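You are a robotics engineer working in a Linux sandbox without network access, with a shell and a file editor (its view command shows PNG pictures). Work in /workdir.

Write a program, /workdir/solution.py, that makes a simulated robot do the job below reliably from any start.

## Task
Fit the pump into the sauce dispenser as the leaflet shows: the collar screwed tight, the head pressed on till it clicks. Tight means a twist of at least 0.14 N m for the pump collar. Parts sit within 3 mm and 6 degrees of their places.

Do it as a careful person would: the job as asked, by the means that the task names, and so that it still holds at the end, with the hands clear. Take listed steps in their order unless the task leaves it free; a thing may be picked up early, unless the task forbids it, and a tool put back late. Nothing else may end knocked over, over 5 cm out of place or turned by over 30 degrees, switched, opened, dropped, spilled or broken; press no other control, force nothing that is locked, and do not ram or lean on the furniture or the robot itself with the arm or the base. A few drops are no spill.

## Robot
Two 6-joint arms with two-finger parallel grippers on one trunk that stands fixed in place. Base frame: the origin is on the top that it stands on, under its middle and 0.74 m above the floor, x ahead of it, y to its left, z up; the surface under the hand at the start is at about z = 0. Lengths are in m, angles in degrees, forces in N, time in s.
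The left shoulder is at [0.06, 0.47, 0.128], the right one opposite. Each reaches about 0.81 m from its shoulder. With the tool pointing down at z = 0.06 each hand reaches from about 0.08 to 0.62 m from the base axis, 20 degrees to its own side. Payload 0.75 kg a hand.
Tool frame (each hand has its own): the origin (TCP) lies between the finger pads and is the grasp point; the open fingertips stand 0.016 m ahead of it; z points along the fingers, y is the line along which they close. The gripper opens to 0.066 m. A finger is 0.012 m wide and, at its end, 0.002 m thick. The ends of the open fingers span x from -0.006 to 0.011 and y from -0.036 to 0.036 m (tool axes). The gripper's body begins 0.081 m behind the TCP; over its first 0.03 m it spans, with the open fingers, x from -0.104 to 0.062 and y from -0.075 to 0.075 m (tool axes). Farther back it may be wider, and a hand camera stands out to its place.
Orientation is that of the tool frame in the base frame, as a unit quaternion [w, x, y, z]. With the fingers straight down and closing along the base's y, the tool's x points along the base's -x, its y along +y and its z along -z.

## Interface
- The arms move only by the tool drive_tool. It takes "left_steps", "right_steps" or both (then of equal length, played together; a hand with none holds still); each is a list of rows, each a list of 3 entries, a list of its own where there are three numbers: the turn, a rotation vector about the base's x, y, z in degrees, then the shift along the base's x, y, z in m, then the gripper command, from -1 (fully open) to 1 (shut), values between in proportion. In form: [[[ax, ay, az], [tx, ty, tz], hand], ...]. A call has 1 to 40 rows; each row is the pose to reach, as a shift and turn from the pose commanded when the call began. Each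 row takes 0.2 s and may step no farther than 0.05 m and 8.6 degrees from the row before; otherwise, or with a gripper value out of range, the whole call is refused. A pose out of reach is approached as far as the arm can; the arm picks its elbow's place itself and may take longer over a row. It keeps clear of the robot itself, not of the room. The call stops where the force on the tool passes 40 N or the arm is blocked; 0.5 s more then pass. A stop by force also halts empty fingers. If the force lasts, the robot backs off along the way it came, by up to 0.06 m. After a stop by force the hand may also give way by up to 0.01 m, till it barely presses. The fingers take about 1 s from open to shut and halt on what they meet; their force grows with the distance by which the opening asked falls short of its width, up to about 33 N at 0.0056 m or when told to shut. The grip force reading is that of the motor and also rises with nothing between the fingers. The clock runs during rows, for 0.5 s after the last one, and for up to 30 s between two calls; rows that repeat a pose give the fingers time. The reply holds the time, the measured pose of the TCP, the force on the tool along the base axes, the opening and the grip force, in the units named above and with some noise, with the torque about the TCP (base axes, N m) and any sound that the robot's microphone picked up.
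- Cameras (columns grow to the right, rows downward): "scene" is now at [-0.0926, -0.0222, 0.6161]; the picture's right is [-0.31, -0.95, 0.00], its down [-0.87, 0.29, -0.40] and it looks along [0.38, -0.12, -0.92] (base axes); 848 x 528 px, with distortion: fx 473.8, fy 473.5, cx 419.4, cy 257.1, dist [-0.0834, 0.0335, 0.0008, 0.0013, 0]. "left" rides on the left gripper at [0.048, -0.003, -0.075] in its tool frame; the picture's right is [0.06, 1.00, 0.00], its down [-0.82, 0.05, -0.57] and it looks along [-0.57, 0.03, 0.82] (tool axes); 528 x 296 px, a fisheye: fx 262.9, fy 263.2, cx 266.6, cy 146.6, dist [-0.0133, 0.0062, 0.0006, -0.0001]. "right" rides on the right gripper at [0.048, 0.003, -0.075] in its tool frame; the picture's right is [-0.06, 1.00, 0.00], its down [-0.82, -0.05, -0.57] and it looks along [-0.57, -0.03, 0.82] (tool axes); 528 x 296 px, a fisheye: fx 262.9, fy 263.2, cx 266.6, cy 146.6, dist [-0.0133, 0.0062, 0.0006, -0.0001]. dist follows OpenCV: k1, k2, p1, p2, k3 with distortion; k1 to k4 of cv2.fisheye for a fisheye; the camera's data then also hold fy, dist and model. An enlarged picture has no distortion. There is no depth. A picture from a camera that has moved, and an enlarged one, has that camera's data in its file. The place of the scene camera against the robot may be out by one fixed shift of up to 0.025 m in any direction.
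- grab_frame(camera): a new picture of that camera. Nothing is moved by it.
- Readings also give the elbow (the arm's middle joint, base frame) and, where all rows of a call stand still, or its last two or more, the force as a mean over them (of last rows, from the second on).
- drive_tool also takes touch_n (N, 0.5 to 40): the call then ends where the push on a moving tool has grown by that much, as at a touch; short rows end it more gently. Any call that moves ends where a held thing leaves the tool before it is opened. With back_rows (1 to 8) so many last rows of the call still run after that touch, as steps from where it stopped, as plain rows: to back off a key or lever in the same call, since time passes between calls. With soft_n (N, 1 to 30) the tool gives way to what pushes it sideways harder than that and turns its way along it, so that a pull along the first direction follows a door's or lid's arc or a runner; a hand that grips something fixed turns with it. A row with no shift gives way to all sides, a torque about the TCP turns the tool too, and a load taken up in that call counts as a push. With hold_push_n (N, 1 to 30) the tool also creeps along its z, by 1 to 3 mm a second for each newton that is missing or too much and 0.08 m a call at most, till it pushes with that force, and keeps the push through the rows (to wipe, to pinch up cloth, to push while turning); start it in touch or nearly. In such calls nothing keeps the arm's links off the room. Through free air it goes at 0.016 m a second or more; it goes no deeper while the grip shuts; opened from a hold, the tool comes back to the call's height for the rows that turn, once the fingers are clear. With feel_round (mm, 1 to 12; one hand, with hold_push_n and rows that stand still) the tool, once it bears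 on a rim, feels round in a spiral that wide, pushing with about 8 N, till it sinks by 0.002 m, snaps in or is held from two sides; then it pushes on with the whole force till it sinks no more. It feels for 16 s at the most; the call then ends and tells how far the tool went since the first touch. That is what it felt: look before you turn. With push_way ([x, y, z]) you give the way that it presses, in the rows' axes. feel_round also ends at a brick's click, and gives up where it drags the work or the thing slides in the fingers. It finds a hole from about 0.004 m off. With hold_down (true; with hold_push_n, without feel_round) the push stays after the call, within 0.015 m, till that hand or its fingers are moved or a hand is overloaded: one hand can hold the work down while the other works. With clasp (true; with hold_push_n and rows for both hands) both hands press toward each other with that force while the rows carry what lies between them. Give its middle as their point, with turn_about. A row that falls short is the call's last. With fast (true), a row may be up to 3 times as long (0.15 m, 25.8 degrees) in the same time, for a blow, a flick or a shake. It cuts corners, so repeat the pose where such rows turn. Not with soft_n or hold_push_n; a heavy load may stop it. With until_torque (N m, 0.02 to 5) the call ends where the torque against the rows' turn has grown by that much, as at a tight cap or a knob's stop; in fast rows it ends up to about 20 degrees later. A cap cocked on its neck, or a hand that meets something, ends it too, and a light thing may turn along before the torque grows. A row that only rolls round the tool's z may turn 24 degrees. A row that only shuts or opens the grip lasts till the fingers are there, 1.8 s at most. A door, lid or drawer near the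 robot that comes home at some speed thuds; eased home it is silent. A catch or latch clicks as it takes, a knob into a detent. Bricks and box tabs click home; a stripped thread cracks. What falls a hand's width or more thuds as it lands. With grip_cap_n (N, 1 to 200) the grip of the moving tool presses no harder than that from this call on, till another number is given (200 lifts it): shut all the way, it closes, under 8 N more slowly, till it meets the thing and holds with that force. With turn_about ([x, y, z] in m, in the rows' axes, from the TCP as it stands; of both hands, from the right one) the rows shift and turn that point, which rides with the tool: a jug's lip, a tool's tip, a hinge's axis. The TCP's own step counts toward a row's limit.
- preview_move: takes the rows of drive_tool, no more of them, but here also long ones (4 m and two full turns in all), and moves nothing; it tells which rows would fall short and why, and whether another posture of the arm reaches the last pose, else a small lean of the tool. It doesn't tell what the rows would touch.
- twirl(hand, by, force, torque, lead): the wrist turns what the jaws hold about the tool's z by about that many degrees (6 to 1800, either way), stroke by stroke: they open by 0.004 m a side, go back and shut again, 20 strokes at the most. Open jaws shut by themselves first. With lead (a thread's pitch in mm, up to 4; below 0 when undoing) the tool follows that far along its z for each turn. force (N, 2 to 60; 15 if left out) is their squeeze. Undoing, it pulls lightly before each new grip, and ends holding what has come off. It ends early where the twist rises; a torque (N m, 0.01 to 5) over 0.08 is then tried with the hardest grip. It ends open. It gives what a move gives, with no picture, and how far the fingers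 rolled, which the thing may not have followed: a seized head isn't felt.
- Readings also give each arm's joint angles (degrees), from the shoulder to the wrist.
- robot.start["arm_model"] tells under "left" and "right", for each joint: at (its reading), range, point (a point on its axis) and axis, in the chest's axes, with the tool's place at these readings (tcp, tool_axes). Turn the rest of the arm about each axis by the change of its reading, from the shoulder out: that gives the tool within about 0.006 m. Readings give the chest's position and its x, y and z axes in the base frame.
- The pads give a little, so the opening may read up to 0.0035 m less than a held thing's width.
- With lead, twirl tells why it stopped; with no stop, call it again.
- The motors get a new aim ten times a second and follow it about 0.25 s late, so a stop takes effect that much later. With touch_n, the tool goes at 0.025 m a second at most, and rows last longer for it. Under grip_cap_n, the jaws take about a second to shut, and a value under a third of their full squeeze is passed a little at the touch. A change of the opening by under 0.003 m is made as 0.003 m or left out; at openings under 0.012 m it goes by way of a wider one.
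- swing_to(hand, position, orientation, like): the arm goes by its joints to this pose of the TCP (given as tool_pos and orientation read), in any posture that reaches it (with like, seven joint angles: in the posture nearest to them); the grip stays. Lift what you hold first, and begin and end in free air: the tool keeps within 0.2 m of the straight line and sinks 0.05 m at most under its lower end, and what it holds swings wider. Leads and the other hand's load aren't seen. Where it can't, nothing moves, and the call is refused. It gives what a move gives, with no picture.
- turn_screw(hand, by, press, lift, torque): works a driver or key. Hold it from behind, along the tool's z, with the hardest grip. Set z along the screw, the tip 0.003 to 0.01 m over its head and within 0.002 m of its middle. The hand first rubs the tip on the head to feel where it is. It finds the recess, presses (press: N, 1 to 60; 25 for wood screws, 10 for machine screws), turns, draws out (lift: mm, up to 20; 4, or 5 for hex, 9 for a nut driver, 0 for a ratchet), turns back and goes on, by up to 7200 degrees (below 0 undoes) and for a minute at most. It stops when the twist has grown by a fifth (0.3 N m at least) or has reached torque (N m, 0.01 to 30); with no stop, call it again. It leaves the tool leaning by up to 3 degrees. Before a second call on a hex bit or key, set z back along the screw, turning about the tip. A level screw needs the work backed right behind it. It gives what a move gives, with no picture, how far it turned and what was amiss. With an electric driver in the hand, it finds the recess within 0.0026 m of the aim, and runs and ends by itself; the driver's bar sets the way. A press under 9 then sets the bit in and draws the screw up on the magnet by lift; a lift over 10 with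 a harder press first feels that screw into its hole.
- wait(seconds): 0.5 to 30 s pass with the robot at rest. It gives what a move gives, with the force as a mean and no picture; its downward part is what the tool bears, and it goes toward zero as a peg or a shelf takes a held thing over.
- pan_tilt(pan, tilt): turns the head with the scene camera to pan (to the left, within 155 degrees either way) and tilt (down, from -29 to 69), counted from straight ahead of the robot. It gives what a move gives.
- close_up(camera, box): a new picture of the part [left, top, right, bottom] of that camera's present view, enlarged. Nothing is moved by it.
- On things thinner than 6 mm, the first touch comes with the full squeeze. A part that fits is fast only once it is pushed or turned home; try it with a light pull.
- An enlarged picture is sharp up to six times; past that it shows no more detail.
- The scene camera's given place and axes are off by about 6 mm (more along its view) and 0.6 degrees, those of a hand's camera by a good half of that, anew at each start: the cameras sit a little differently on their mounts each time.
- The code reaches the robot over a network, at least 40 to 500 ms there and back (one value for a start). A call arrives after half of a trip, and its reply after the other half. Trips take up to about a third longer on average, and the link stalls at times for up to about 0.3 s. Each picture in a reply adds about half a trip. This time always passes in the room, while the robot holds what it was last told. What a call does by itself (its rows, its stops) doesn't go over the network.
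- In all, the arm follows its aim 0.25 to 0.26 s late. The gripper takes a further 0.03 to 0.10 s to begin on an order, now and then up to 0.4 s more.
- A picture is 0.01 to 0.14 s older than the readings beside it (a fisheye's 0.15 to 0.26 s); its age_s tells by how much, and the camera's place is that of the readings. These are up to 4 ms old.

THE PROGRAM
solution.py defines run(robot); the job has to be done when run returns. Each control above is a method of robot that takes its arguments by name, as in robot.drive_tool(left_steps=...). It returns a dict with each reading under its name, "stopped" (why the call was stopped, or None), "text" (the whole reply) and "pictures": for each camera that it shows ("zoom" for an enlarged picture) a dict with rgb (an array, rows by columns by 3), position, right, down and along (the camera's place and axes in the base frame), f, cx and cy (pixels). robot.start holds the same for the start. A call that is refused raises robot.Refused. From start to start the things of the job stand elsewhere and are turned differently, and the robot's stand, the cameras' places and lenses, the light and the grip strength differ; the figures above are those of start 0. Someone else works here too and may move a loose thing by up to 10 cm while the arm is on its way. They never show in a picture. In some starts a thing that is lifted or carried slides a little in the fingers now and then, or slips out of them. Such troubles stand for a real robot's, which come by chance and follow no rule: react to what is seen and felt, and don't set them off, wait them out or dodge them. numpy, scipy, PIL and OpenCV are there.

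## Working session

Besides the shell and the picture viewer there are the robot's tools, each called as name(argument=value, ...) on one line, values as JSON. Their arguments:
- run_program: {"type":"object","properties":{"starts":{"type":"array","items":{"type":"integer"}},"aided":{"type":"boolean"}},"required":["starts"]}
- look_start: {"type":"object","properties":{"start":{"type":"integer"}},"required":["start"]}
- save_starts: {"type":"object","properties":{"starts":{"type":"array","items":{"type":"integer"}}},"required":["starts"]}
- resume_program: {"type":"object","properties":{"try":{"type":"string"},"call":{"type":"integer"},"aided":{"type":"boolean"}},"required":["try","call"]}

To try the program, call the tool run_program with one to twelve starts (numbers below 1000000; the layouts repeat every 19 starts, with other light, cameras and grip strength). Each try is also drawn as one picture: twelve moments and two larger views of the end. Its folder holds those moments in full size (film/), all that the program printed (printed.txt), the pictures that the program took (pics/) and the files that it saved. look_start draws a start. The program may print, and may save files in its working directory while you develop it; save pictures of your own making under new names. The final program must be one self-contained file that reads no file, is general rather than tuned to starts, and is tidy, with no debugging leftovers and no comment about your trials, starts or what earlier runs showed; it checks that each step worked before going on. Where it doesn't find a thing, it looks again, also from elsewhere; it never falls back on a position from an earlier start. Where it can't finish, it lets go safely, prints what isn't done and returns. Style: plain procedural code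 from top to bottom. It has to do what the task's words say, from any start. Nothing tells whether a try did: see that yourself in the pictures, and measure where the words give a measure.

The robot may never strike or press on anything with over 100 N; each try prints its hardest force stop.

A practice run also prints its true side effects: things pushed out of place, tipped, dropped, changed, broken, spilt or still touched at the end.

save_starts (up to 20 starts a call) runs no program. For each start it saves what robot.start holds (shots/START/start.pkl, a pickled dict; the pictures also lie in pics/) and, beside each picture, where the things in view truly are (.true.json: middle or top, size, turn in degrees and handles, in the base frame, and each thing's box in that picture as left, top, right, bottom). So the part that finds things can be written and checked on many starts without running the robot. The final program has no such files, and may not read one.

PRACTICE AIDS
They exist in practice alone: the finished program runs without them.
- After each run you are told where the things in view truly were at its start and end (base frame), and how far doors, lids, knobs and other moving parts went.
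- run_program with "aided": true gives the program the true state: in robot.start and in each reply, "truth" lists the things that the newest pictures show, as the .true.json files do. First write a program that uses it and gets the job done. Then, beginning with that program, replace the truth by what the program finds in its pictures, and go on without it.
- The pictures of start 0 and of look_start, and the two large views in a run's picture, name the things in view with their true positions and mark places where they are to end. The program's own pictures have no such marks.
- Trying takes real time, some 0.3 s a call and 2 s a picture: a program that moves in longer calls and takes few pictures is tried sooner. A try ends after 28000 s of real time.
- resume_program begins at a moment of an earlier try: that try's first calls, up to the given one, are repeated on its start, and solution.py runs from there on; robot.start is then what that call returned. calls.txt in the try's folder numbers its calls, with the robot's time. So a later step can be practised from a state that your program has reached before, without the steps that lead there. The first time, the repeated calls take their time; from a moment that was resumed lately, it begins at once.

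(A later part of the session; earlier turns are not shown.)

```bash
cd /workdir; ls; ls src dev; cat build.sh; wc -l src/*; cat src/a_base.py
```

```text
bak
build.sh
dev
pics
runs
shots
solution.py
src
start0
dev:
bundle.py
c1.py
data.py
e1.py
e10.py
e2.py
e3.py
e4.py
e5.py
e6.py
e7.py
e8.py
e9.py
explib.py
f1.py
faces.pkl
fit0.py
h1.py
l1.py
l2.py
m1.py
m2.py
m3.py
m4.py
m5.py
mont.py
none.py
off.py
old_steps.py
s1.py
s2.py
s3.py
s4.py
s5.py
s6.py
s7.py
s8.py
scene_err.pkl
sp1.py
sp2.py
sp3.py
t_plan.py
vis.py

src:
a_base.py
b_vision.py
c_arm.py
d_search.py
e_plan.py
f_steps.py
g_run.py
z_debug.py
#!/bin/bash
# usage: build.sh [dev file]  -> solution.py
cd /workdir
if [ -z "$1" ]; then cat src/[a-y]_*.py > solution.py; else cat src/[a-z]_*.py $@ > solution.py; fi
python3 -m py_compile solution.py && rm -rf __pycache__ && wc -l solution.py
  213 src/a_base.py
  219 src/b_vision.py
  238 src/c_arm.py
  173 src/d_search.py
  100 src/e_plan.py
  346 src/f_steps.py
   69 src/g_run.py
   76 src/z_debug.py
 1434 total
"""Fit the pump into the sauce dispenser: barrel, spring, plunger, collar, head.

The things are found with the scene camera and measured by fitting the edges of
their shapes to enlarged pictures. Each part is taken and set in under the eye
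of the hand's camera, which sees the part and its seat in the same picture, so
that the errors of the arm's readings cancel.

Poses are 4 x 4 matrices in metres; shapes are in millimetres, z up from the foot.
"""
from itertools import product

import cv2
import numpy as np
from scipy.spatial.transform import Rotation

MM = 0.001
HANDS = ("left", "right")
PARTS = ("barrel", "spring", "plunger", "collar", "head")
UP = np.array([0.0, 0.0, 1.0])
inv = np.linalg.inv
norm = np.linalg.norm

now = {}       # the robot, its last reply, what the hands do and hold, the corrections of readings
things = {}    # name -> pose, for everything that stands free in the room
fitted = {}    # name -> pose on the dispenser, for the parts that are in
held = {}      # of the part in a hand: name, hand, pose in the tool frame, and where it came from


def need(condition, trouble):
    if not condition:
        raise RuntimeError(trouble)


# ---------------------------------------------------------------- geometry

def unit(v):
    return v / (norm(v, axis=-1, keepdims=True) + 1e-12)


def frame(position=(0, 0, 0), rotation=np.eye(3)):
    T = np.eye(4)
    T[:3, :3], T[:3, 3] = rotation, position
    return T


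def turn(vector):
    return Rotation.from_rotvec(vector, degrees=True).as_matrix()


def rotvec(rotation):
    return Rotation.from_matrix(rotation).as_rotvec(degrees=True)


def rz(angle):
    c, s = np.cos(np.radians(angle)), np.sin(np.radians(angle))
    return np.array([[c, -s, 0], [s, c, 0], [0, 0, 1]])


def ry(angle):
    c, s = np.cos(np.radians(angle)), np.sin(np.radians(angle))
    return np.array([[c, 0, s], [0, 1, 0], [-s, 0, c]])


def spin(angle):
    return frame(rotation=rz(angle))


def rise(height):
    return frame(UP * height)


def apply(T, points):
    return np.asarray(points) @ T[:3, :3].T + T[:3, 3]


def bearing(vector):
    return np.degrees(np.arctan2(vector[1], vector[0]))


def wrap(angle):
    return (angle + 180) % 360 - 180


def angle_between(a, b):
    return np.degrees(np.arccos(np.clip(unit(a) @ unit(b), -1, 1)))


def with_axis(T, axis):
    """The pose T, tipped the shortest way till its z lies along axis."""
    return frame(T[:3, 3], turn(unit(np.cross(T[:3, 2], axis)) * angle_between(T[:3, 2], axis)) @ T[:3, :3])


# ------------------------------------------------------------------ shapes
# rings (radius, z), lines (from, to) and rods (from, to, radius) give edges, sampled every
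# step; tubes (bore, radius, foot, top) and hulls (half-spaces) are the solid; grain is the
# finest detail that the shape is true to.

def hull(*planes):
    planes = np.array(planes, float)
    return planes / norm(planes[:, :3], axis=1, keepdims=True)


def box(low, high):
    return hull(*np.column_stack([np.vstack([np.eye(3), -np.eye(3)]), np.r_[high, np.negative(low)]]))


def polygon(*corners):
    return list(zip(corners, corners[1:] + corners[:1]))


def rectangle(x, y, z):
    return polygon((-x, -y, z), (x, -y, z), (x, y, z), (-x, y, z))


def fingers(width):
    """The two fingers and the gripper's body, in the tool frame."""
    y = width / MM / 2
    lines, hulls = [], [box((-50, -75, -200), (40, 75, -81))]
    for s in (1, -1):
        lines += [((8.2, s * y, 15.8), end) for end in ((-2.1, s * y, 15.8), (13.8, s * (y + 10.3), -10))]
        lines += [((-2.1, s * y, 15.8), (-10.9, s * (y + 1.5), -20))]
        hulls.append(hull((0, -s, 0, -y - 0.5), (0, s, 0.5, y + 11.5), (0, s, 0, y + 42), (1, 0, 0.21, 12.3),
                          (-1, 0, 0.24, 6.5), (0, 0, 1, 16.5), (0, 0, -1, 81)))
    return dict(step=0.5, lines=lines, hulls=hulls)


SHAPES = {
    "dispenser": dict(step=2, lines=rectangle(62, 75, 102), rings=[(22, 102), (22, 118.8), (16.7, 120)],
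                      tubes=[(15.5, 22, 102, 118.8)], hulls=[box((-62, -75, 0), (62, 75, 102))]),
    "block": dict(step=3, lines=rectangle(95, 32, 36), hulls=[box((-95, -32, 0), (95, 32, 36))]),
    "leaflet": dict(step=8, grain=1.5,
                    lines=[((x, -93, 2), (x, 53, 265)) for x in (-211, -101, -1, 100, 210)]
                    + [((-210, y, z), (210, y, z)) for y, z in ((-93, 2), (-25, 124), (53, 265))],
                    hulls=[hull((0, -263, 146, 24751), (1, 0, 0, 210), (-1, 0, 0, 211), (0, 1, 0, 97),
                                (0, 0, 1, 265), (0, 0, -1, 0))]),
    "barrel": dict(step=1.2, rings=[(6, 0), (14.75, 43.8), (20, 92), (20, 95), (16, 112), (13, 112), (11.5, 110.6)],
                   tubes=[(0, 6, 0, 40), (0, 14.75, 43.8, 92), (11.5, 20, 92, 95), (11.5, 16, 95, 111.9)]),
    "spring": dict(step=1, grain=0.35, rings=[(9.6, 0.9), (9.6, 38.9), (8.2, 38.2)], tubes=[(8, 9.85, 2, 38)]),
    "plunger": dict(step=0.7, rings=[(11.1, 1), (11.1, 14.2), (11.1, 16.1), (11.1, 21), (6.5, 48.5), (4.5, 56.8),
                                     (3.3, 58)],
                    tubes=[(0, 11.1, 1, 21), (0, 6.5, 21, 48.5), (0, 4.5, 48.5, 56.8)]),
    "collar": dict(step=1.2, rings=[(26.3, 0), (26, 36.8), (7, 38)],
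                   tubes=[(22.5, 26.3, 0, 35), (7, 26, 35, 36.8), (7, 24.8, 36.8, 38)]),
    "head": dict(step=1, rings=[(17, 0), (17, 21.4), (14.5, 24)], rods=[((0, -20, 15.8), (0, -58, 12.6), 4.5)],
                 tubes=[(0, 17, 0, 21.4), (0, 14.5, 21.4, 24)], hulls=[box((-3, -72, 9), (3, 0, 17))]),
}


def distance_to(shape, points):
    """A lower bound on the distance (mm) from points to a shape's solid."""
    found = [(points @ h[:, :3].T - h[:, 3]).max(1) for h in shape.get("hulls", ())]
    for _, radius, foot, top in shape.get("tubes", ()):
        side = norm(points[:, :2], axis=1) - radius
        end = np.maximum(foot - points[:, 2], points[:, 2] - top)
        found.append(np.minimum(np.maximum(side, end), 0) + np.hypot(np.maximum(side, 0), np.maximum(end, 0)))
    return np.min(found, axis=0)


def hidden(shape, points, eye):
    """Which points the shape's solid hides from the eye."""
    ray = eye - points
    ray = np.where(np.abs(ray) < 1e-9, 1e-9, ray)
    skin = 0.15
    out = np.zeros(len(points), bool)
    for bore, radius, foot, top in shape.get("tubes", ()):
        ends = np.clip(np.sort((np.array([foot + skin, top - skin]) - points[:, 2:]) / ray[:, 2:]), 0, 1)
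        nearest = np.clip(-(points[:, :2] * ray[:, :2]).sum(1) / (ray[:, :2] ** 2).sum(1), *ends.T)
        r = [norm(points[:, :2] + t[:, None] * ray[:, :2], axis=1) for t in (nearest, *ends.T)]
        out |= (ends[:, 1] > ends[:, 0]) & (r[0] < radius - skin) & (np.maximum(r[1], r[2]) > bore + skin)
    for h in shape.get("hulls", ()):
        rate = ray @ h[:, :3].T + 1e-12
        t = (h[:, 3] - skin - points @ h[:, :3].T) / rate
        out |= np.where(rate < 0, t, 0).max(1).clip(0) < np.where(rate > 0, t, 1).min(1).clip(None, 1)
    return out


def curves(shape, eye):
    """Points and tangents along the edges and limbs of a shape, as seen from the eye."""
    step, points, tangents = shape["step"], [], []
    for radius, z in shape.get("rings", ()):
        a = np.linspace(0, 2 * np.pi, int(2 * np.pi * radius / step) + 6, endpoint=False)
        points.append(np.column_stack([radius * np.cos(a), radius * np.sin(a), np.full(len(a), z)]))
        tangents.append(np.column_stack([-np.sin(a), np.cos(a), 0 * a]))
    lines = [np.array(line, float) for line in shape.get("lines", ())]
    rods = [((0, 0, foot), (0, 0, top), radius) for _, radius, foot, top in shape.get("tubes", ())]
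    for a, b, radius in rods + shape.get("rods", []):
        ends = np.array([a, b], float)
        along = unit(ends[1] - ends[0])
        out = eye - ends[0] - along * ((eye - ends[0]) @ along)
        c = radius / (norm(out) + 1e-9)
        if c < 0.98:
            lines += [ends + radius * (unit(out) * c + s * np.cross(along, unit(out)) * np.sqrt(1 - c * c))
                      for s in (1, -1)]
    for a, b in lines:
        n = int(norm(b - a) / step) + 1
        points.append(a + np.outer((np.arange(n) + 0.5) / n, b - a))
        tangents.append(np.tile(unit(b - a), (n, 1)))
    return np.vstack(points), np.vstack(tangents)


def extent(model, T):
    """Points (m) that span a model: a list of (shape, pose within the model)."""
    return np.vstack([apply(T @ at, curves(shape, np.array([900.0, 0, 400]))[0] * MM) for shape, at in model])


def model_of(name):
    """A thing as a list of (shape, pose within it); the dispenser comes with the parts that show on it."""
    parts = [(SHAPES[part], at) for part, at in fitted.items() if name == "dispenser" and part != "spring"]
    return [(SHAPES[name], np.eye(4))] + parts


def placed(model, T):
    return [(shape, T @ at) for shape, at in model]
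```

```bash
cd /workdir; cat src/b_vision.py
```

```text
# ------------------------------------------------------------------ vision

def stated_pose(picture):
    axes = np.column_stack([picture["right"], picture["down"], picture["along"]])
    return frame(picture["position"], Rotation.from_matrix(axes).as_matrix())


def camera_pose(camera):
    if camera == "scene":
        return now["scene_error"] @ now["scene_stated"]
    return tool_pose(camera) @ now["mount"][camera]


def frame_pixels(camera, points):
    """Where points lie in the camera's own, distorted frame, and which are inside it."""
    lens = now["robot"].start["pictures"][camera]
    c = apply(inv(camera_pose(camera)), points)
    r = norm(c[:, :2], axis=1) + 1e-9
    t = np.arctan2(r, c[:, 2])
    if lens.get("model") != "fisheye":
        t = np.tan(np.minimum(t, 1.0))
    k = lens.get("dist", (0, 0))
    pixels = c[:, :2] * (t * (1 + k[0] * t ** 2 + k[1] * t ** 4) / r)[:, None] * lens["f"] + [lens["cx"], lens["cy"]]
    size = np.array(lens["rgb"].shape[1::-1])
    return pixels, ((pixels > 0) & (pixels < size)).all(1), size


def enlarge(camera, area):
    """An enlarged picture of an area of the frame, with its gradients and the camera's pose."""
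    reply = now["robot"].close_up(camera=camera, box=[int(round(v)) for v in area])
    picture = dict(reply["pictures"]["zoom"], camera=camera)
    if camera == "scene":
        now["scene_stated"] = stated_pose(picture)
    else:
        now["read"][camera] = stated_pose(picture) @ inv(now["stated_mount"][camera])
    picture["T"] = camera_pose(camera)
    return add_gradients(picture)


def add_gradients(picture):
    image = cv2.GaussianBlur(np.sqrt(picture["rgb"].astype(np.float32) / 255 + 0.01), (0, 0), 1.0)
    picture["gx"] = cv2.Sobel(image, cv2.CV_32F, 1, 0, scale=0.125)
    picture["gy"] = cv2.Sobel(image, cv2.CV_32F, 0, 1, scale=0.125)
    picture["noise"] = 2.5 * np.sqrt(np.median((picture["gx"] ** 2 + picture["gy"] ** 2).sum(2))) + 0.001
    return picture


def picture_of(camera, points, margin):
    """An enlarged picture that shows the points with a margin (m); None if they are out of view."""
    spread = np.vstack([points + margin * s * axis for axis in camera_pose(camera)[:3, :2].T for s in (1, -1)])
    pixels, inside, size = frame_pixels(camera, spread)
    if inside.mean() < 0.15:
        return None
    low, high = pixels[inside].min(0), pixels[inside].max(0)
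    half = np.maximum((high - low) / 2, size / 12)
    middle = np.clip((low + high) / 2, half, size - half)
    return enlarge(camera, np.r_[middle - half, middle + half])


def project(picture, points):
    c = (points - picture["T"][:3, 3]) @ picture["T"][:3, :3]
    return c[..., :2] / np.maximum(c[..., 2:], 1e-3) * picture["f"] + [picture["cx"], picture["cy"]]


def outline(model, T, picture, blockers=()):
    """The model's visible edge points: in the room, in the picture, and their normals there."""
    eye = picture["T"][:3, 3]
    points, tangents = [], []
    for shape, at in placed(model, T):
        p, t = curves(shape, apply(inv(at), eye) / MM)
        points.append(apply(at, p * MM))
        tangents.append(t @ at[:3, :3].T)
    points, tangents = np.vstack(points), np.vstack(tangents)
    pixels = project(picture, points)
    seen = ((pixels > 3) & (pixels < np.array(picture["rgb"].shape[1::-1]) - 4)).all(1)
    for shape, at in placed(model, T) + list(blockers):
        seen &= ~hidden(shape, apply(inv(at), points) / MM, apply(inv(at), eye) / MM)
    along = unit(project(picture, points + tangents * 1e-4) - pixels)
    return points[seen], pixels[seen], np.column_stack([-along[:, 1], along[:, 0]])[seen]


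def nearest_edges(picture, pixels, normals, reach):
    """Along each normal, the offset of the best edge within reach (px), and how clear it is."""
    offsets = np.arange(-reach - 0.5, reach + 0.51, 0.5)
    along = normals[:, ::-1] * [1, -1]
    gx = gy = 0
    for slide in (-1.5, 0, 1.5):
        at = ((pixels + slide * along)[:, None] + offsets[:, None] * normals[:, None]).astype(np.float32)
        gx = gx + cv2.remap(picture["gx"], at, None, cv2.INTER_LINEAR) / 3
        gy = gy + cv2.remap(picture["gy"], at, None, cv2.INTER_LINEAR) / 3
    across, lengthwise = (norm(gx * d[:, None, :1] + gy * d[:, None, 1:], axis=2) for d in (normals, along))
    clear = (across ** 2 - 3 * lengthwise ** 2) / (across ** 2 + lengthwise ** 2 + picture["noise"] ** 2)
    a, b, c = across[:, :-2], across[:, 1:-1], across[:, 2:]
    clear = clear[:, 1:-1].clip(0) * ((b >= a) & (b > c))
    best = np.arange(len(b)), np.argmax(clear * b ** 0.25 * np.exp(-(offsets[1:-1] / reach) ** 2), 1)
    between = np.clip(0.25 * (a - c)[best] / np.minimum((a - 2 * b + c)[best], -1e-9), -0.25, 0.25)
    return offsets[1:-1][best[1]] + between, clear[best]


def fit(model, T, picture, doubt, blockers=(), reaches=(10, 6, 4, 3, 2, 2), expected=None):
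    """The pose that lays the model's edges on the picture's, and the share of them that match.

    doubt is how far the expected pose may be off: sideways and in height (mm), in tilt and in turn (degrees).
    """
    expected = T if expected is None else expected
    prior = np.diag(np.repeat(np.r_[np.multiply(doubt[:2], MM), np.radians(doubt[2:])], [2, 1, 2, 1]) ** -2.0)
    for reach in reaches:
        points, pixels, normals = outline(model, T, picture, blockers)
        if len(points) < 20:
            return T, 0.0
        offsets, clear = nearest_edges(picture, pixels, normals, reach)
        J = np.column_stack([((project(picture, points + 1e-5 * e) - pixels) * normals).sum(1) / 1e-5
                             for e in np.eye(3)])
        J = np.hstack([J, np.cross(points - T[:3, 3], J)])
        pull = np.r_[expected[:3, 3] - T[:3, 3], np.radians(rotvec(expected[:3, :3] @ T[:3, :3].T))]
        step = np.zeros(6)
        for spread in reach / np.array([1, 2, 3, 4]):
            weight = 0.25 * clear / (1 + ((offsets - J @ step) / spread) ** 2) ** 2
            step = np.linalg.solve(J.T @ (J * weight[:, None]) + prior, J.T @ (weight * offsets) + prior @ pull)
        T = frame(T[:3, 3] + step[:3], turn(np.degrees(step[3:])) @ T[:3, :3])
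    return T, float(np.mean(clear * np.exp(-(offsets - J @ step) ** 2)))


def edge_directions(picture, blur):
    """Two maps that tell how strongly, and which way, an edge runs near each pixel."""
    if ("edges", blur) not in picture:
        gx, gy = picture["gx"], picture["gy"]
        xx, yy, xy = (gx * gx).sum(2), (gy * gy).sum(2), (gx * gy).sum(2)
        maps = np.dstack([xx - yy, 2 * xy]) / (xx + yy + 2 * picture["noise"] ** 2)[..., None]
        picture["edges", blur] = cv2.GaussianBlur(maps.astype(np.float32), (0, 0), blur)
    return picture["edges", blur]


def sweep(model, T, picture, span, blockers=(), keep=3):
    """The best few shifts of the model within span (m), as (score, pose)."""
    points, _, normals = outline(model, T, picture, blockers)
    if len(points) < 20:
        return []
    every = max(1, len(points) // 120)
    points, normals = points[::every], normals[::every]
    sight = points.mean(0) - picture["T"][:3, 3]
    pixel = norm(sight) / picture["f"]
    stride = max(1.5, span / pixel / 28)
    size = norm(points - points.mean(0), axis=1).max()
    across = np.arange(-span, span + 1e-9, stride * pixel)
    layers = int(np.clip(span / (1.5 * stride * pixel * norm(sight) / size), 1, 4))
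    grid = np.stack(np.meshgrid(across, across, np.linspace(-span, span, 2 * layers + 1) * 0.7), -1).reshape(-1, 3)
    shifts = grid @ with_axis(picture["T"], sight)[:3, :3].T
    at = project(picture, points + shifts[:, None]).astype(np.float32)
    maps = edge_directions(picture, round(stride * 0.8, 1))
    wanted = np.column_stack([normals[:, 0] ** 2 - normals[:, 1] ** 2, 2 * normals[:, 0] * normals[:, 1]])
    score = (cv2.remap(maps, at, None, cv2.INTER_NEAREST) * wanted).sum(2).mean(1)
    found = []
    for _ in range(keep):
        i = score.argmax()
        found.append((score[i], frame(shifts[i]) @ T))
        score[norm(grid[:, :2] - grid[i, :2], axis=1) < 3 * stride * pixel] = -1
    return found


def coarsened(picture, model, T):
    """The picture with no finer detail than the model is true to."""
    grain = min(shape.get("grain", 0.12) for shape, _ in model) * MM
    k = norm(T[:3, 3] - picture["T"][:3, 3]) / grain / picture["f"]
    if k > 0.9:
        return picture
    return add_gradients(dict(rgb=cv2.resize(picture["rgb"], None, fx=k, fy=k, interpolation=cv2.INTER_AREA),
                              T=picture["T"], f=picture["f"] * k,
                              cx=(picture["cx"] + 0.5) * k - 0.5, cy=(picture["cy"] + 0.5) * k - 0.5))


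def match(model, T, picture, span, doubt, blockers=()):
    """Search for the model within span (m) of T, then fit it: its pose and the share of edges that match."""
    if picture is None:
        return T, 0.0
    picture = coarsened(picture, model, T)
    starts = [T] + [start for _, start in sweep(model, T, picture, span, blockers)]
    rough = [fit(model, start, picture, doubt, blockers, (16, 10, 6, 4, 3), T) for start in starts]
    return fit(model, max(rough, key=lambda r: r[1])[0], picture, doubt, blockers, (4, 3, 2, 2), T)


def in_the_way(*without):
    """All that may hide something from a camera: what stands on the table, the hands and what they hold."""
    found = furnishings(*without) + [(fingers(opening(hand)), tool_pose(hand)) for hand in HANDS]
    if held and held["name"] not in without:
        found.append((SHAPES[held["name"]], held_pose()))
    return found


def calibrate_scene():
    """Correct the place of the scene camera by where it sees the foot of its own mast."""
    model = [(dict(step=2, rings=[(50, 38)]), frame([0.001, 0, 0]))]
    picture = picture_of("scene", extent(model, np.eye(4)), 0.045)
    seen, quality = match(model, np.eye(4), picture, 0.04, (25, 15, 0.01, 0.01), fixed_parts()[:1])
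    if quality > 0.45:
        now["scene_error"] = inv(seen) @ now["scene_error"]
    return quality > 0.45


def calibrate_mount(hand):
    """Correct the place of a hand's camera by where it sees its own fingers."""
    model, T = [(dict(fingers(opening(hand)), hulls=[]), np.eye(4))], tool_pose(hand)
    picture = picture_of(hand, extent(model, T), 0.008)
    seen, quality = match(model, T, picture, 0.012, (4, 4, 0.25, 0.25))
    if quality > 0.65:
        now["mount"][hand] = inv(seen) @ picture["T"]
    return quality > 0.65


def register(hand, seen, known):
    """Correct a hand's readings, so that what it saw at one pose lies at the pose where it is known to be."""
    roll = spin(joints_now(hand)[5])
    error = roll @ inv(now["read"][hand]) @ known @ inv(seen) @ tool_pose(hand) @ inv(roll)
    if norm(error[:3, 3]) > 0.032 or norm(rotvec(error[:3, :3])) > 13:
        return False
    now["skew"][hand] = error
    return True
```

```bash
cd /workdir; cat src/c_arm.py src/d_search.py
```

```text
# -------------------------------------------------------------------- arms

UPPER_ARM, ELBOW_OFFSET, FOREARM, HAND_LENGTH = 0.3059, 11.31, 0.3, 0.1997
OPEN = 0.066


def take_readings(reply):
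    """Keep a reply's readings; True if its call ran to the end."""
    now["reply"] = reply
    for hand in HANDS:
        w, x, y, z = reply[hand + "_orientation"]
        now["read"][hand] = frame(reply[hand + "_tool_pos"], Rotation.from_quat([x, y, z, w]).as_matrix())
    return not reply.get("stopped")


def skew(hand, roll):
    """How the tool truly lies from its reading, at an angle of the last joint."""
    return spin(-roll) @ now["skew"][hand] @ spin(roll)


def tool_pose(hand):
    return now["read"][hand] @ skew(hand, joints_now(hand)[5])


def held_pose():
    return tool_pose(held["hand"]) @ held["pose"]


def as_read(hand, T):
    """What the readings say when the tool is truly at T."""
    q = wrist_solution(hand, T @ inv(skew(hand, wrist_solution(hand, T)[5])))
    return T @ inv(skew(hand, q[5]))


def opening(hand):
    return now["reply"][hand + "_gripper_width"]


def shoulder(hand):
    start = now["robot"].start
    return np.add(start["chest position"], start["arm_model"][hand]["point"][1])


def joints_now(hand):
    mirror = 1 if hand == "right" else -1
    return np.delete(now["reply"][hand + "_joint angles"], 2) * [mirror, 1, 1, mirror, 1, mirror]


def arm_at(hand, q):
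    """The elbow's place and the tool's pose for six joint angles."""
    elbow = shoulder(hand) + UPPER_ARM * (rz(q[0]) @ ry(q[1] + ELBOW_OFFSET))[:, 2]
    fore = rz(q[0]) @ ry(q[1] + q[2])
    rotation = fore @ rz(q[3]) @ ry(q[4]) @ rz(q[5])
    return elbow, frame(elbow + FOREARM * fore[:, 2] + HAND_LENGTH * rotation[:, 2], rotation) @ skew(hand, q[5])


def wrist_solution(hand, T):
    """Joint angles that give a reading, with the elbow up and the wrist bent down."""
    wrist = T[:3, 3] - HAND_LENGTH * T[:3, 2] - shoulder(hand)
    d = np.clip(norm(wrist), 0.02, UPPER_ARM + FOREARM - 1e-5)
    lean = np.degrees(np.arctan2(norm(wrist[:2]), wrist[2]))
    upper, fore = (np.degrees(np.arccos((a * a + d * d - b * b) / (2 * a * d)))
                   for a, b in ((UPPER_ARM, FOREARM), (FOREARM, UPPER_ARM)))
    W = (rz(bearing(wrist)) @ ry(lean + fore)).T @ T[:3, :3]
    return np.array([bearing(wrist), lean - upper - ELBOW_OFFSET, upper + fore + ELBOW_OFFSET,
                     bearing(W[:, 2]), angle_between(W[:, 2], UP), bearing([-W[2, 0], W[2, 1]])])


def joints_for(hand, T):
    """Joint angles for a tool pose, away from their limits; None if there are none."""
    q = wrist_solution(hand, as_read(hand, T))
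    within = (q > [-165, -98, 27, -140, 12, -168]) & (q < [165, 66, 166, 140, 123, 168])
    return q if within.all() else None


def hand_spheres(width):
    """Spheres (x, y, z, radius in the tool frame) that cover the gripper."""
    spheres = [(0.003, s * (width / 2 + 0.8 * r), z, r) for s in (1, -1)
               for z, r in ((0.011, 0.005), (0, 0.008), (-0.015, 0.012), (-0.035, 0.017), (-0.06, 0.021))]
    spheres += [(x, y, -0.099, 0.02) for x in (-0.03, 0.007, 0.044) for y in np.linspace(-0.057, 0.057, 5)]
    spheres += [(x, y, z, 0.02) for x in (-0.058, -0.086) for y in (-0.025, 0.025) for z in (-0.099, -0.13)]
    return np.array(spheres + [(0.048, 0, -0.08, 0.014)] + [(0, 0, z, 0.045) for z in (-0.135, -0.17, -0.2)])


def fixed_parts():
    """The camera's mast, its foot and the feet of the arms."""
    mast = dict(step=40, tubes=[(0, 17, 0, 560)]), frame([0.016, 0, 0], ry(-16.4))
    feet = [(dict(step=20, tubes=[(0, 105, 0, 15), (0, 65, 0, 165)]), frame(shoulder(hand) * [1, 1, 0]))
            for hand in HANDS]
    return [mast, (dict(step=20, tubes=[(0, 50, 0, 38), (0, 45, 0, 65)]), np.eye(4))] + feet


def furnishings(*without):
    """Everything that stands on the table, as (shape, pose)."""
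    found = fixed_parts()
    for name, T in things.items():
        if name not in without:
            found += placed(model_of(name), T)
    return found


def obstacles(*without):
    return [(shape, inv(T)) for shape, T in furnishings(*without)]


def clearance(hand, q, around, width=OPEN, load=None, fingertips=True):
    """How far (m) the arm, and the load (points in the tool frame), stay from the table and the obstacles."""
    elbow, T = arm_at(hand, q)
    spheres = hand_spheres(width)[0 if fingertips else 10:]
    if load is not None:
        spheres = np.vstack([spheres, np.column_stack([load, np.zeros(len(load))])])
    wrist = T[:3, 3] - HAND_LENGTH * T[:3, 2]
    points = np.vstack([apply(T, spheres[:, :3]), np.linspace(wrist, elbow, 7)[1:]])
    radii = np.r_[spheres[:, 3], np.full(6, 0.035)]
    gaps = [distance_to(shape, apply(back, points) / MM) * MM - radii for shape, back in around]
    upper_arm = np.linspace(shoulder(hand), elbow, 8)[:6]
    folded = norm(points[:len(spheres), None] - upper_arm, axis=2).min(1) - spheres[:, 3] - 0.03
    return min(np.min(gaps), folded.min(), (points[:, 2] - radii + 0.02 * (radii < 0.009)).min())


def send(hand, steps, **options):
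    """Play steps (turn matrix, shift) from the commanded pose; False if the move was stopped."""
    rows = [[rotvec(rotation).tolist(), list(map(float, shift)), now["grip"][hand]] for rotation, shift in steps]
    done = take_readings(now["robot"].drive_tool(**{hand + "_steps": rows}, **options))
    now["aim"][hand] = steps[-1][0] @ now["aim"][hand] if done else now["read"][hand][:3, :3]
    return done


def drive(hand, poses, **options):
    """Run through poses a row apart, keeping the command's lead over the sagging arm; False if stopped."""
    start = now["read"][hand]
    lead = now["aim"][hand] @ start[:3, :3].T
    for i in range(0, len(poses), 40):
        goals = [as_read(hand, T) for T in poses[i:i + 40]]
        if not send(hand, [(lead @ G[:3, :3] @ now["aim"][hand].T, G[:3, 3] - start[:3, 3]) for G in goals], **options):
            return False
        start = goals[-1]
    return True


def stay(hand, rows=2, **options):
    return send(hand, [(np.eye(3), np.zeros(3))] * rows, **options)


def line(a, b, step):
    """Poses from a to b, at most step (m) and 5 degrees apart."""
    shift, twist = b[:3, 3] - a[:3, 3], rotvec(b[:3, :3] @ a[:3, :3].T)
    n = int(max(norm(shift) / step, norm(twist) / 5)) + 1
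    return [frame(a[:3, 3] + shift * k / n, turn(twist * k / n) @ a[:3, :3]) for k in range(1, n + 1)]


def glide(hand, T, step=0.015, **options):
    return drive(hand, line(tool_pose(hand), T, step), **options)


def settle(hand, T, sideways=0.6, height=1.5, tries=6):
    """Bring the tool to T, and take out what the joints' friction leaves, to within so many mm."""
    if not glide(hand, T):
        return False
    for _ in range(tries):
        at = tool_pose(hand)
        shift, twist = T[:3, 3] - at[:3, 3], rotvec(T[:3, :3] @ at[:3, :3].T)
        if norm(shift[:2]) < sideways * MM and abs(shift[2]) < height * MM and norm(twist) < 0.8:
            break
        if not drive(hand, [frame(at[:3, 3] + (shift * [0.8, 0.8, 0.6]).clip(-0.004, 0.004),
                                  turn((0.6 * twist).clip(-2, 2)) @ at[:3, :3])]):
            return False
    return True


def set_grip(hand, width, force=200):
    now["grip"][hand] = float(np.clip(1 - 2 * width / OPEN, -1, 1))
    stay(hand, grip_cap_n=force)


def joint_path(hand, stations):
    """Joint angles, a row apart, through the stations."""
    path = []
    for a, b in zip(stations, stations[1:]):
        fine = [arm_at(hand, q)[1] for q in np.linspace(a, b, 9)]
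        rows = max(max(norm(U[:3, 3] - V[:3, 3]) / 0.038, norm(rotvec(U[:3, :3] @ V[:3, :3].T)) / 7.5)
                   for U, V in zip(fine, fine[1:]))
        path += list(np.linspace(a, b, int(8 * rows) + 2)[1:])
    return path


def raised(hand, T, height):
    """Joint angles for T lifted to a height, drawn in toward the shoulder where the arm is too short."""
    inward = unit((shoulder(hand) - T[:3, 3]) * [1, 1, 0])
    for draw in (0, 0.04, 0.08, 0.13, 0.2, -0.05, -0.1):
        q = joints_for(hand, frame(UP * max(0, height - T[2, 3]) + draw * inward) @ T)
        if q is not None:
            return q
    return None


def route(hand, q_from, q_to, load=None, width=OPEN):
    """The shortest of a few paths between two postures that keeps clear of things, or else the clearest."""
    around = obstacles()
    ends = [(arm_at(hand, q)[1], q) for q in (q_from, q_to)]
    wanted = min([0.025] + [clearance(hand, q, around, width, load) - 0.002 for _, q in ends])
    best = (-1, None)
    for height in (0, 0.2, 0.25, 0.3, 0.36, 0.42):
        over = [raised(hand, T, height) for T, _ in ends if T[2, 3] < height - 0.01]
        path = joint_path(hand, [q_from] + [q for q in over if q is not None] + [q_to])
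        gap = min(clearance(hand, q, around, width, load) for q in path)
        if gap >= wanted:
            return path
        best = max(best, (gap, path), key=lambda b: b[0])
    return best[1] if best[0] > 0 else None


def travel(hand, T):
    """Take the tool, and what it holds, to T through free air; False if it didn't get there."""
    load = extent(model_of(held["name"]), held["pose"])[::20] if held.get("hand") == hand else None
    for _ in range(2):
        goal = joints_for(hand, T)
        path = None if goal is None else route(hand, joints_now(hand), goal, load, opening(hand))
        if path is None:
            return False
        drive(hand, [arm_at(hand, q)[1] for q in path])
        at = tool_pose(hand)
        if norm(at[:3, 3] - T[:3, 3]) < 0.02 and norm(rotvec(at[:3, :3] @ T[:3, :3].T)) < 6:
            return True
    return False


def tool_rotation(heading, pitch):
    """Fingers down and closing level, tipped forward by pitch along a heading."""
    return rz(heading) @ ry(180 - pitch)


def park(hand):
    """Take a hand out of the way, high on its own side."""
    T = frame(shoulder(hand) * [1, 1, 0] + [0.24, 0, 0.35], tool_rotation(0, 0))
    return norm(tool_pose(hand)[:3, 3] - T[:3, 3]) < 0.03 or travel(hand, T)


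# --------------------------------------------------------------- searching
# A tone is a range of brightness, blueness and greenness against the brown table. A thing
# is looked for where the points of its first pattern have its tone and those of the second have not.

TONES = dict(light=((0.15, 0.25, -9), (9, 9, 9)), dark=((-9, 0.3, -9), (-0.1, 9, 9)),
             wood=((0.2, -0.5, 0.025), (9, 0.1, 9)), orange=((-9, -9, -9), (9, -0.55, 9)))
PATTERNS = {
    "leaflet": ("light", dict(step=60, lines=polygon((-198, -86, 14), (198, -86, 14), (198, -44, 90), (-198, -44, 90))),
                dict(step=50, lines=polygon((-225, -44, 90), (-225, -107, 0), (225, -107, 0), (225, -44, 90))[:3])),
    "dispenser": ("light", dict(step=30, lines=rectangle(54, 67, 102)), dict(step=30, lines=rectangle(70, 83, 102))),
    "block": ("wood", dict(step=25, lines=rectangle(88, 25, 36)), dict(step=25, lines=rectangle(103, 40, 36))),
    "barrel": ("light", dict(step=15, rings=[(9, 55), (9, 75), (14, 112)]), dict(step=30, rings=[(32, 45), (34, 100)])),
    "spring": ("light", dict(step=15, rings=[(6, 15), (6, 33)]), dict(step=15, rings=[(26, 22)])),
    "plunger": ("orange", dict(step=15, rings=[(7, 14), (3, 42)]), dict(step=15, rings=[(28, 25)])),
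    "collar": ("dark", dict(step=15, rings=[(19, 10), (19, 36)]), dict(step=20, rings=[(45, 19)])),
    "head": ("light", dict(step=4, rings=[(11, 22)], lines=[((0, -22, 15), (0, -66, 12))] * 2),
             dict(step=8, lines=polygon((-13, -70, 12), (-27, 0, 12), (0, 29, 12), (27, 0, 12), (13, -70, 12))[:4])),
}
LYING = {"barrel": frame([-0.06, 0, 0.01], ry(83.8)), "spring": frame([-0.02, 0, 0.01], ry(90)),
         "plunger": frame([-0.02, 0, 0.0115], ry(95)), "collar": frame([-0.019, 0, 0.0263], ry(90))}
ROUND = ("barrel", "spring", "plunger", "collar")
FOUND = dict(leaflet=0.45, dispenser=0.55, block=0.55, barrel=0.45, spring=0.4, plunger=0.42, collar=0.42, head=0.47)


def pattern(name, which):
    return curves(PATTERNS[name][which], UP)[0] * MM


def levelled(seen, T, picture):
    """A seen pose, brought along the line of sight to the height and the tilt of T."""
    eye, place = picture["T"][:3, 3], seen[:3, 3]
    return frame(eye + (place - eye) * (T[2, 3] - eye[2]) / (place[2] - eye[2]),
                 rz(rotvec(seen[:3, :3] @ T[:3, :3].T)[2]) @ T[:3, :3])


def tone_map(picture, tone, known):
    """1 where a pixel has the tone, 0 where it hasn't, 0.5 where a known thing is in the way."""
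    colour = np.log(cv2.GaussianBlur(picture["rgb"].astype(np.float32), (0, 0), 0.8) + 8)
    colour = colour @ np.array([[1 / 3, -1, -0.5], [1 / 3, 0, 1], [1 / 3, 1, -0.5]], np.float32)
    colour -= np.median(colour[colour[..., 1] <= np.percentile(colour[..., 1], 40)], 0)
    found = ((colour > TONES[tone][0]) & (colour < TONES[tone][1])).all(2).astype(np.float32)
    for shape, at in known:
        points = apply(at, curves(shape, apply(inv(at), picture["T"][:3, 3]) / MM)[0] * MM)
        points = points[(points - picture["T"][:3, 3]) @ picture["T"][:3, 2] > 0.03]
        if len(points):
            cv2.fillConvexPoly(found, cv2.convexHull(project(picture, points).astype(np.int32)), 0.5)
    return found


def tones_at(picture, tones, places, points):
    """The tone under each of the points, when they are shifted to each of the places."""
    at = project(picture, places[:, None] + points).astype(np.float32)
    return np.vstack([cv2.remap(tones, part, None, cv2.INTER_NEAREST, borderValue=0.5)
                      for part in np.array_split(at, len(at) // 30000 + 1)])


def guesses(name, rest, picture):
    """The likeliest few poses on the table for a thing that rests in a given way, as (score, pose)."""
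    known = furnishings(name)
    tones = tone_map(picture, PATTERNS[name][0], known)
    inner, outer = apply(rest, pattern(name, 1)), apply(rest, pattern(name, 2))
    middle = inner.mean(0) * [1, 1, 0]
    inner, outer = inner - middle, outer - middle
    step = np.clip(np.ptp(inner, axis=0).max() / 30, 0.004, 0.01)
    table = np.stack(np.meshgrid(np.arange(-0.3, 0.75, step), np.arange(-0.6, 0.6, step), 0), -1).reshape(-1, 3)
    places = table[(tones_at(picture, tones, table, inner[::len(inner) // 10]) == 1).mean(1) > 0.15]
    poses, scores = [], []
    for yaw in range(0, 1 if name in ROUND and rest[2, 2] > 0.5 else 360, 8) if len(places) else ():
        within, around = (tones_at(picture, tones, places, points @ rz(yaw).T).mean(1) for points in (inner, outer))
        scores.append(within - around)
        poses.append(np.column_stack([places - rz(yaw) @ middle, np.full(len(places), yaw)]))
    found, scores, poses = [], np.ravel(scores), np.reshape(poses, (-1, 4))
    while len(found) < 6 and scores.max(initial=0) > 0.3:
        score, pose = scores.max(), poses[scores.argmax()]
        scores[(norm(poses[:, :2] - pose[:2], axis=1) < 0.025) & (abs(wrap(poses[:, 3] - pose[3])) < 45)] = 0
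        T = frame(pose[:3], rz(pose[3])) @ rest
        seen, quality = fit(model_of(name), T, picture, (10, 2, 0.3, 8), known, (6, 4, 3, 2, 2))
        found.append((score + quality, levelled(seen, T, picture)))
    return found


def recognise(name, camera, T):
    """Zoom in on a guessed pose, and note the thing's pose if its edges match there."""
    picture = picture_of(camera, extent(model_of(name), T), 0.03)
    seen, quality = match(model_of(name), T, picture, 0.025, (15, 5, 1, 8), in_the_way(name))
    if quality > FOUND[name]:
        things[name] = levelled(seen, T, picture)
    return quality > FOUND[name]


def locate(name, camera, overview):
    """Look for a thing in a camera's view: where it was, in the block's holes, standing, or lying."""
    places = [things[name]] if name in things else []
    if name in ("spring", "plunger") and "block" in things:
        holes = [things["block"] @ frame([x, 0, 0.026]) for x in (0, 0.06, -0.06)]
        tones = tone_map(overview, PATTERNS[name][0], ())
        places += [T for T in holes if tones_at(overview, tones, T[None, :3, 3], pattern(name, 1)).mean() > 0.3]
    if any(recognise(name, camera, T) for T in places):
        return True
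    for rest in [np.eye(4)] + ([LYING[name]] if name in LYING else []):
        for score, T in sorted(guesses(name, rest, overview), key=lambda guess: -guess[0])[:3]:
            if score > 0.7 and recognise(name, camera, T):
                return True
    return False


def survey():
    """With the hands out of the way, see where everything is that is neither fitted nor held."""
    for hand in HANDS:
        park(hand)
    overview = enlarge("scene", np.r_[0, 0, frame_pixels("scene", UP[None])[2]])
    for name in ("leaflet", "dispenser", "block", "collar", "head", "barrel", "plunger", "spring"):
        if name not in fitted and name != held.get("name"):
            locate(name, "scene", overview)


def viewpoints(point, distance, hands=HANDS, pitches=(0, 12, 24, 36)):
    """Poses from which a hand's camera sees a point from a distance, the easiest first, as (cost, hand, pose)."""
    around, found = obstacles(), []
    sight = frame([0.048 - distance * 0.35, 0, -0.075 + distance * 0.937])
    for hand, heading, pitch in product(hands, range(0, 360, 15), pitches):
        T = frame(point, tool_rotation(heading, pitch)) @ inv(sight)
        cost = strain(hand, [T], around, OPEN, 0.03) + ((pitch - 15) / 20) ** 2
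        eye = (T @ now["mount"][hand])[:3, 3]
        if cost < np.inf and not any(hidden(shape, apply(back, [point]) / MM, apply(back, eye) / MM)[0]
                                     for shape, back in around):
            found.append((cost, hand, T))
    return sorted(found, key=lambda view: view[0])


def go_and_look(views):
    """Take a hand to the first of the views that it can get to; that hand, or None."""
    for _, hand, T in views[:3]:
        park(HANDS[hand == "left"])
        if travel(hand, T):
            return hand
    return None


def find(name):
    """Make sure that a thing's place is known: the hands look for it where the scene camera has not found it."""
    eye = camera_pose("scene")[:3, 3]
    behind = [things[screen][:3, 3] + gap * unit((things[screen][:3, 3] - eye) * [1, 1, 0])
              for screen, gap in (("dispenser", 0.135), ("block", 0.07)) if screen in things]
    elsewhere = [(-0.12, 0, 0)] + [(x, y, 0) for x in (0.15, 0.42, -0.1) for y in (0.24, -0.24)]
    for point in behind + elsewhere:
        if name in things:
            return
        hand = go_and_look(viewpoints(point + 0.03 * UP, 0.3, [hand for hand in HANDS if hand != held.get("hand")]))
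        overview = hand and picture_of(hand, np.array([point]), 0.18)
        if overview:
            locate(name, hand, overview)
    need(name in things, f"the {name} is not to be found")


def read_label(picture):
    """Tell from a picture which of the dispenser's two narrow faces has the label, and make that its -y face."""
    eye = picture["T"][:3, 3]
    bands = np.array([(x, -76, z) for pair in ((69, 81), (45, 61), (25, 37)) for z in pair for x in range(-40, 41, 5)])
    for T in (things["dispenser"], things["dispenser"] @ spin(180)):
        points = apply(T, bands * MM)
        pixels = project(picture, points)
        seen = ((pixels > 0) & (pixels < picture["rgb"].shape[1::-1])).all(1)
        for shape, at in in_the_way():
            seen &= ~hidden(shape, apply(inv(at), points) / MM, apply(inv(at), eye) / MM)
        if unit(eye - points.mean(0)) @ -T[:3, 1] > 0.17 and seen.reshape(3, -1).mean(1).min() > 0.7:
            blue = cv2.remap(picture["rgb"][..., 2], pixels.astype(np.float32)[None], None, cv2.INTER_LINEAR)
            upper, stripe, lower = np.median(np.log(blue.reshape(3, -1) + 8.0), axis=1)
            things["dispenser"] = T if min(upper, lower) - stripe > 0.4 else T @ spin(180)
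            return True
    return False
```

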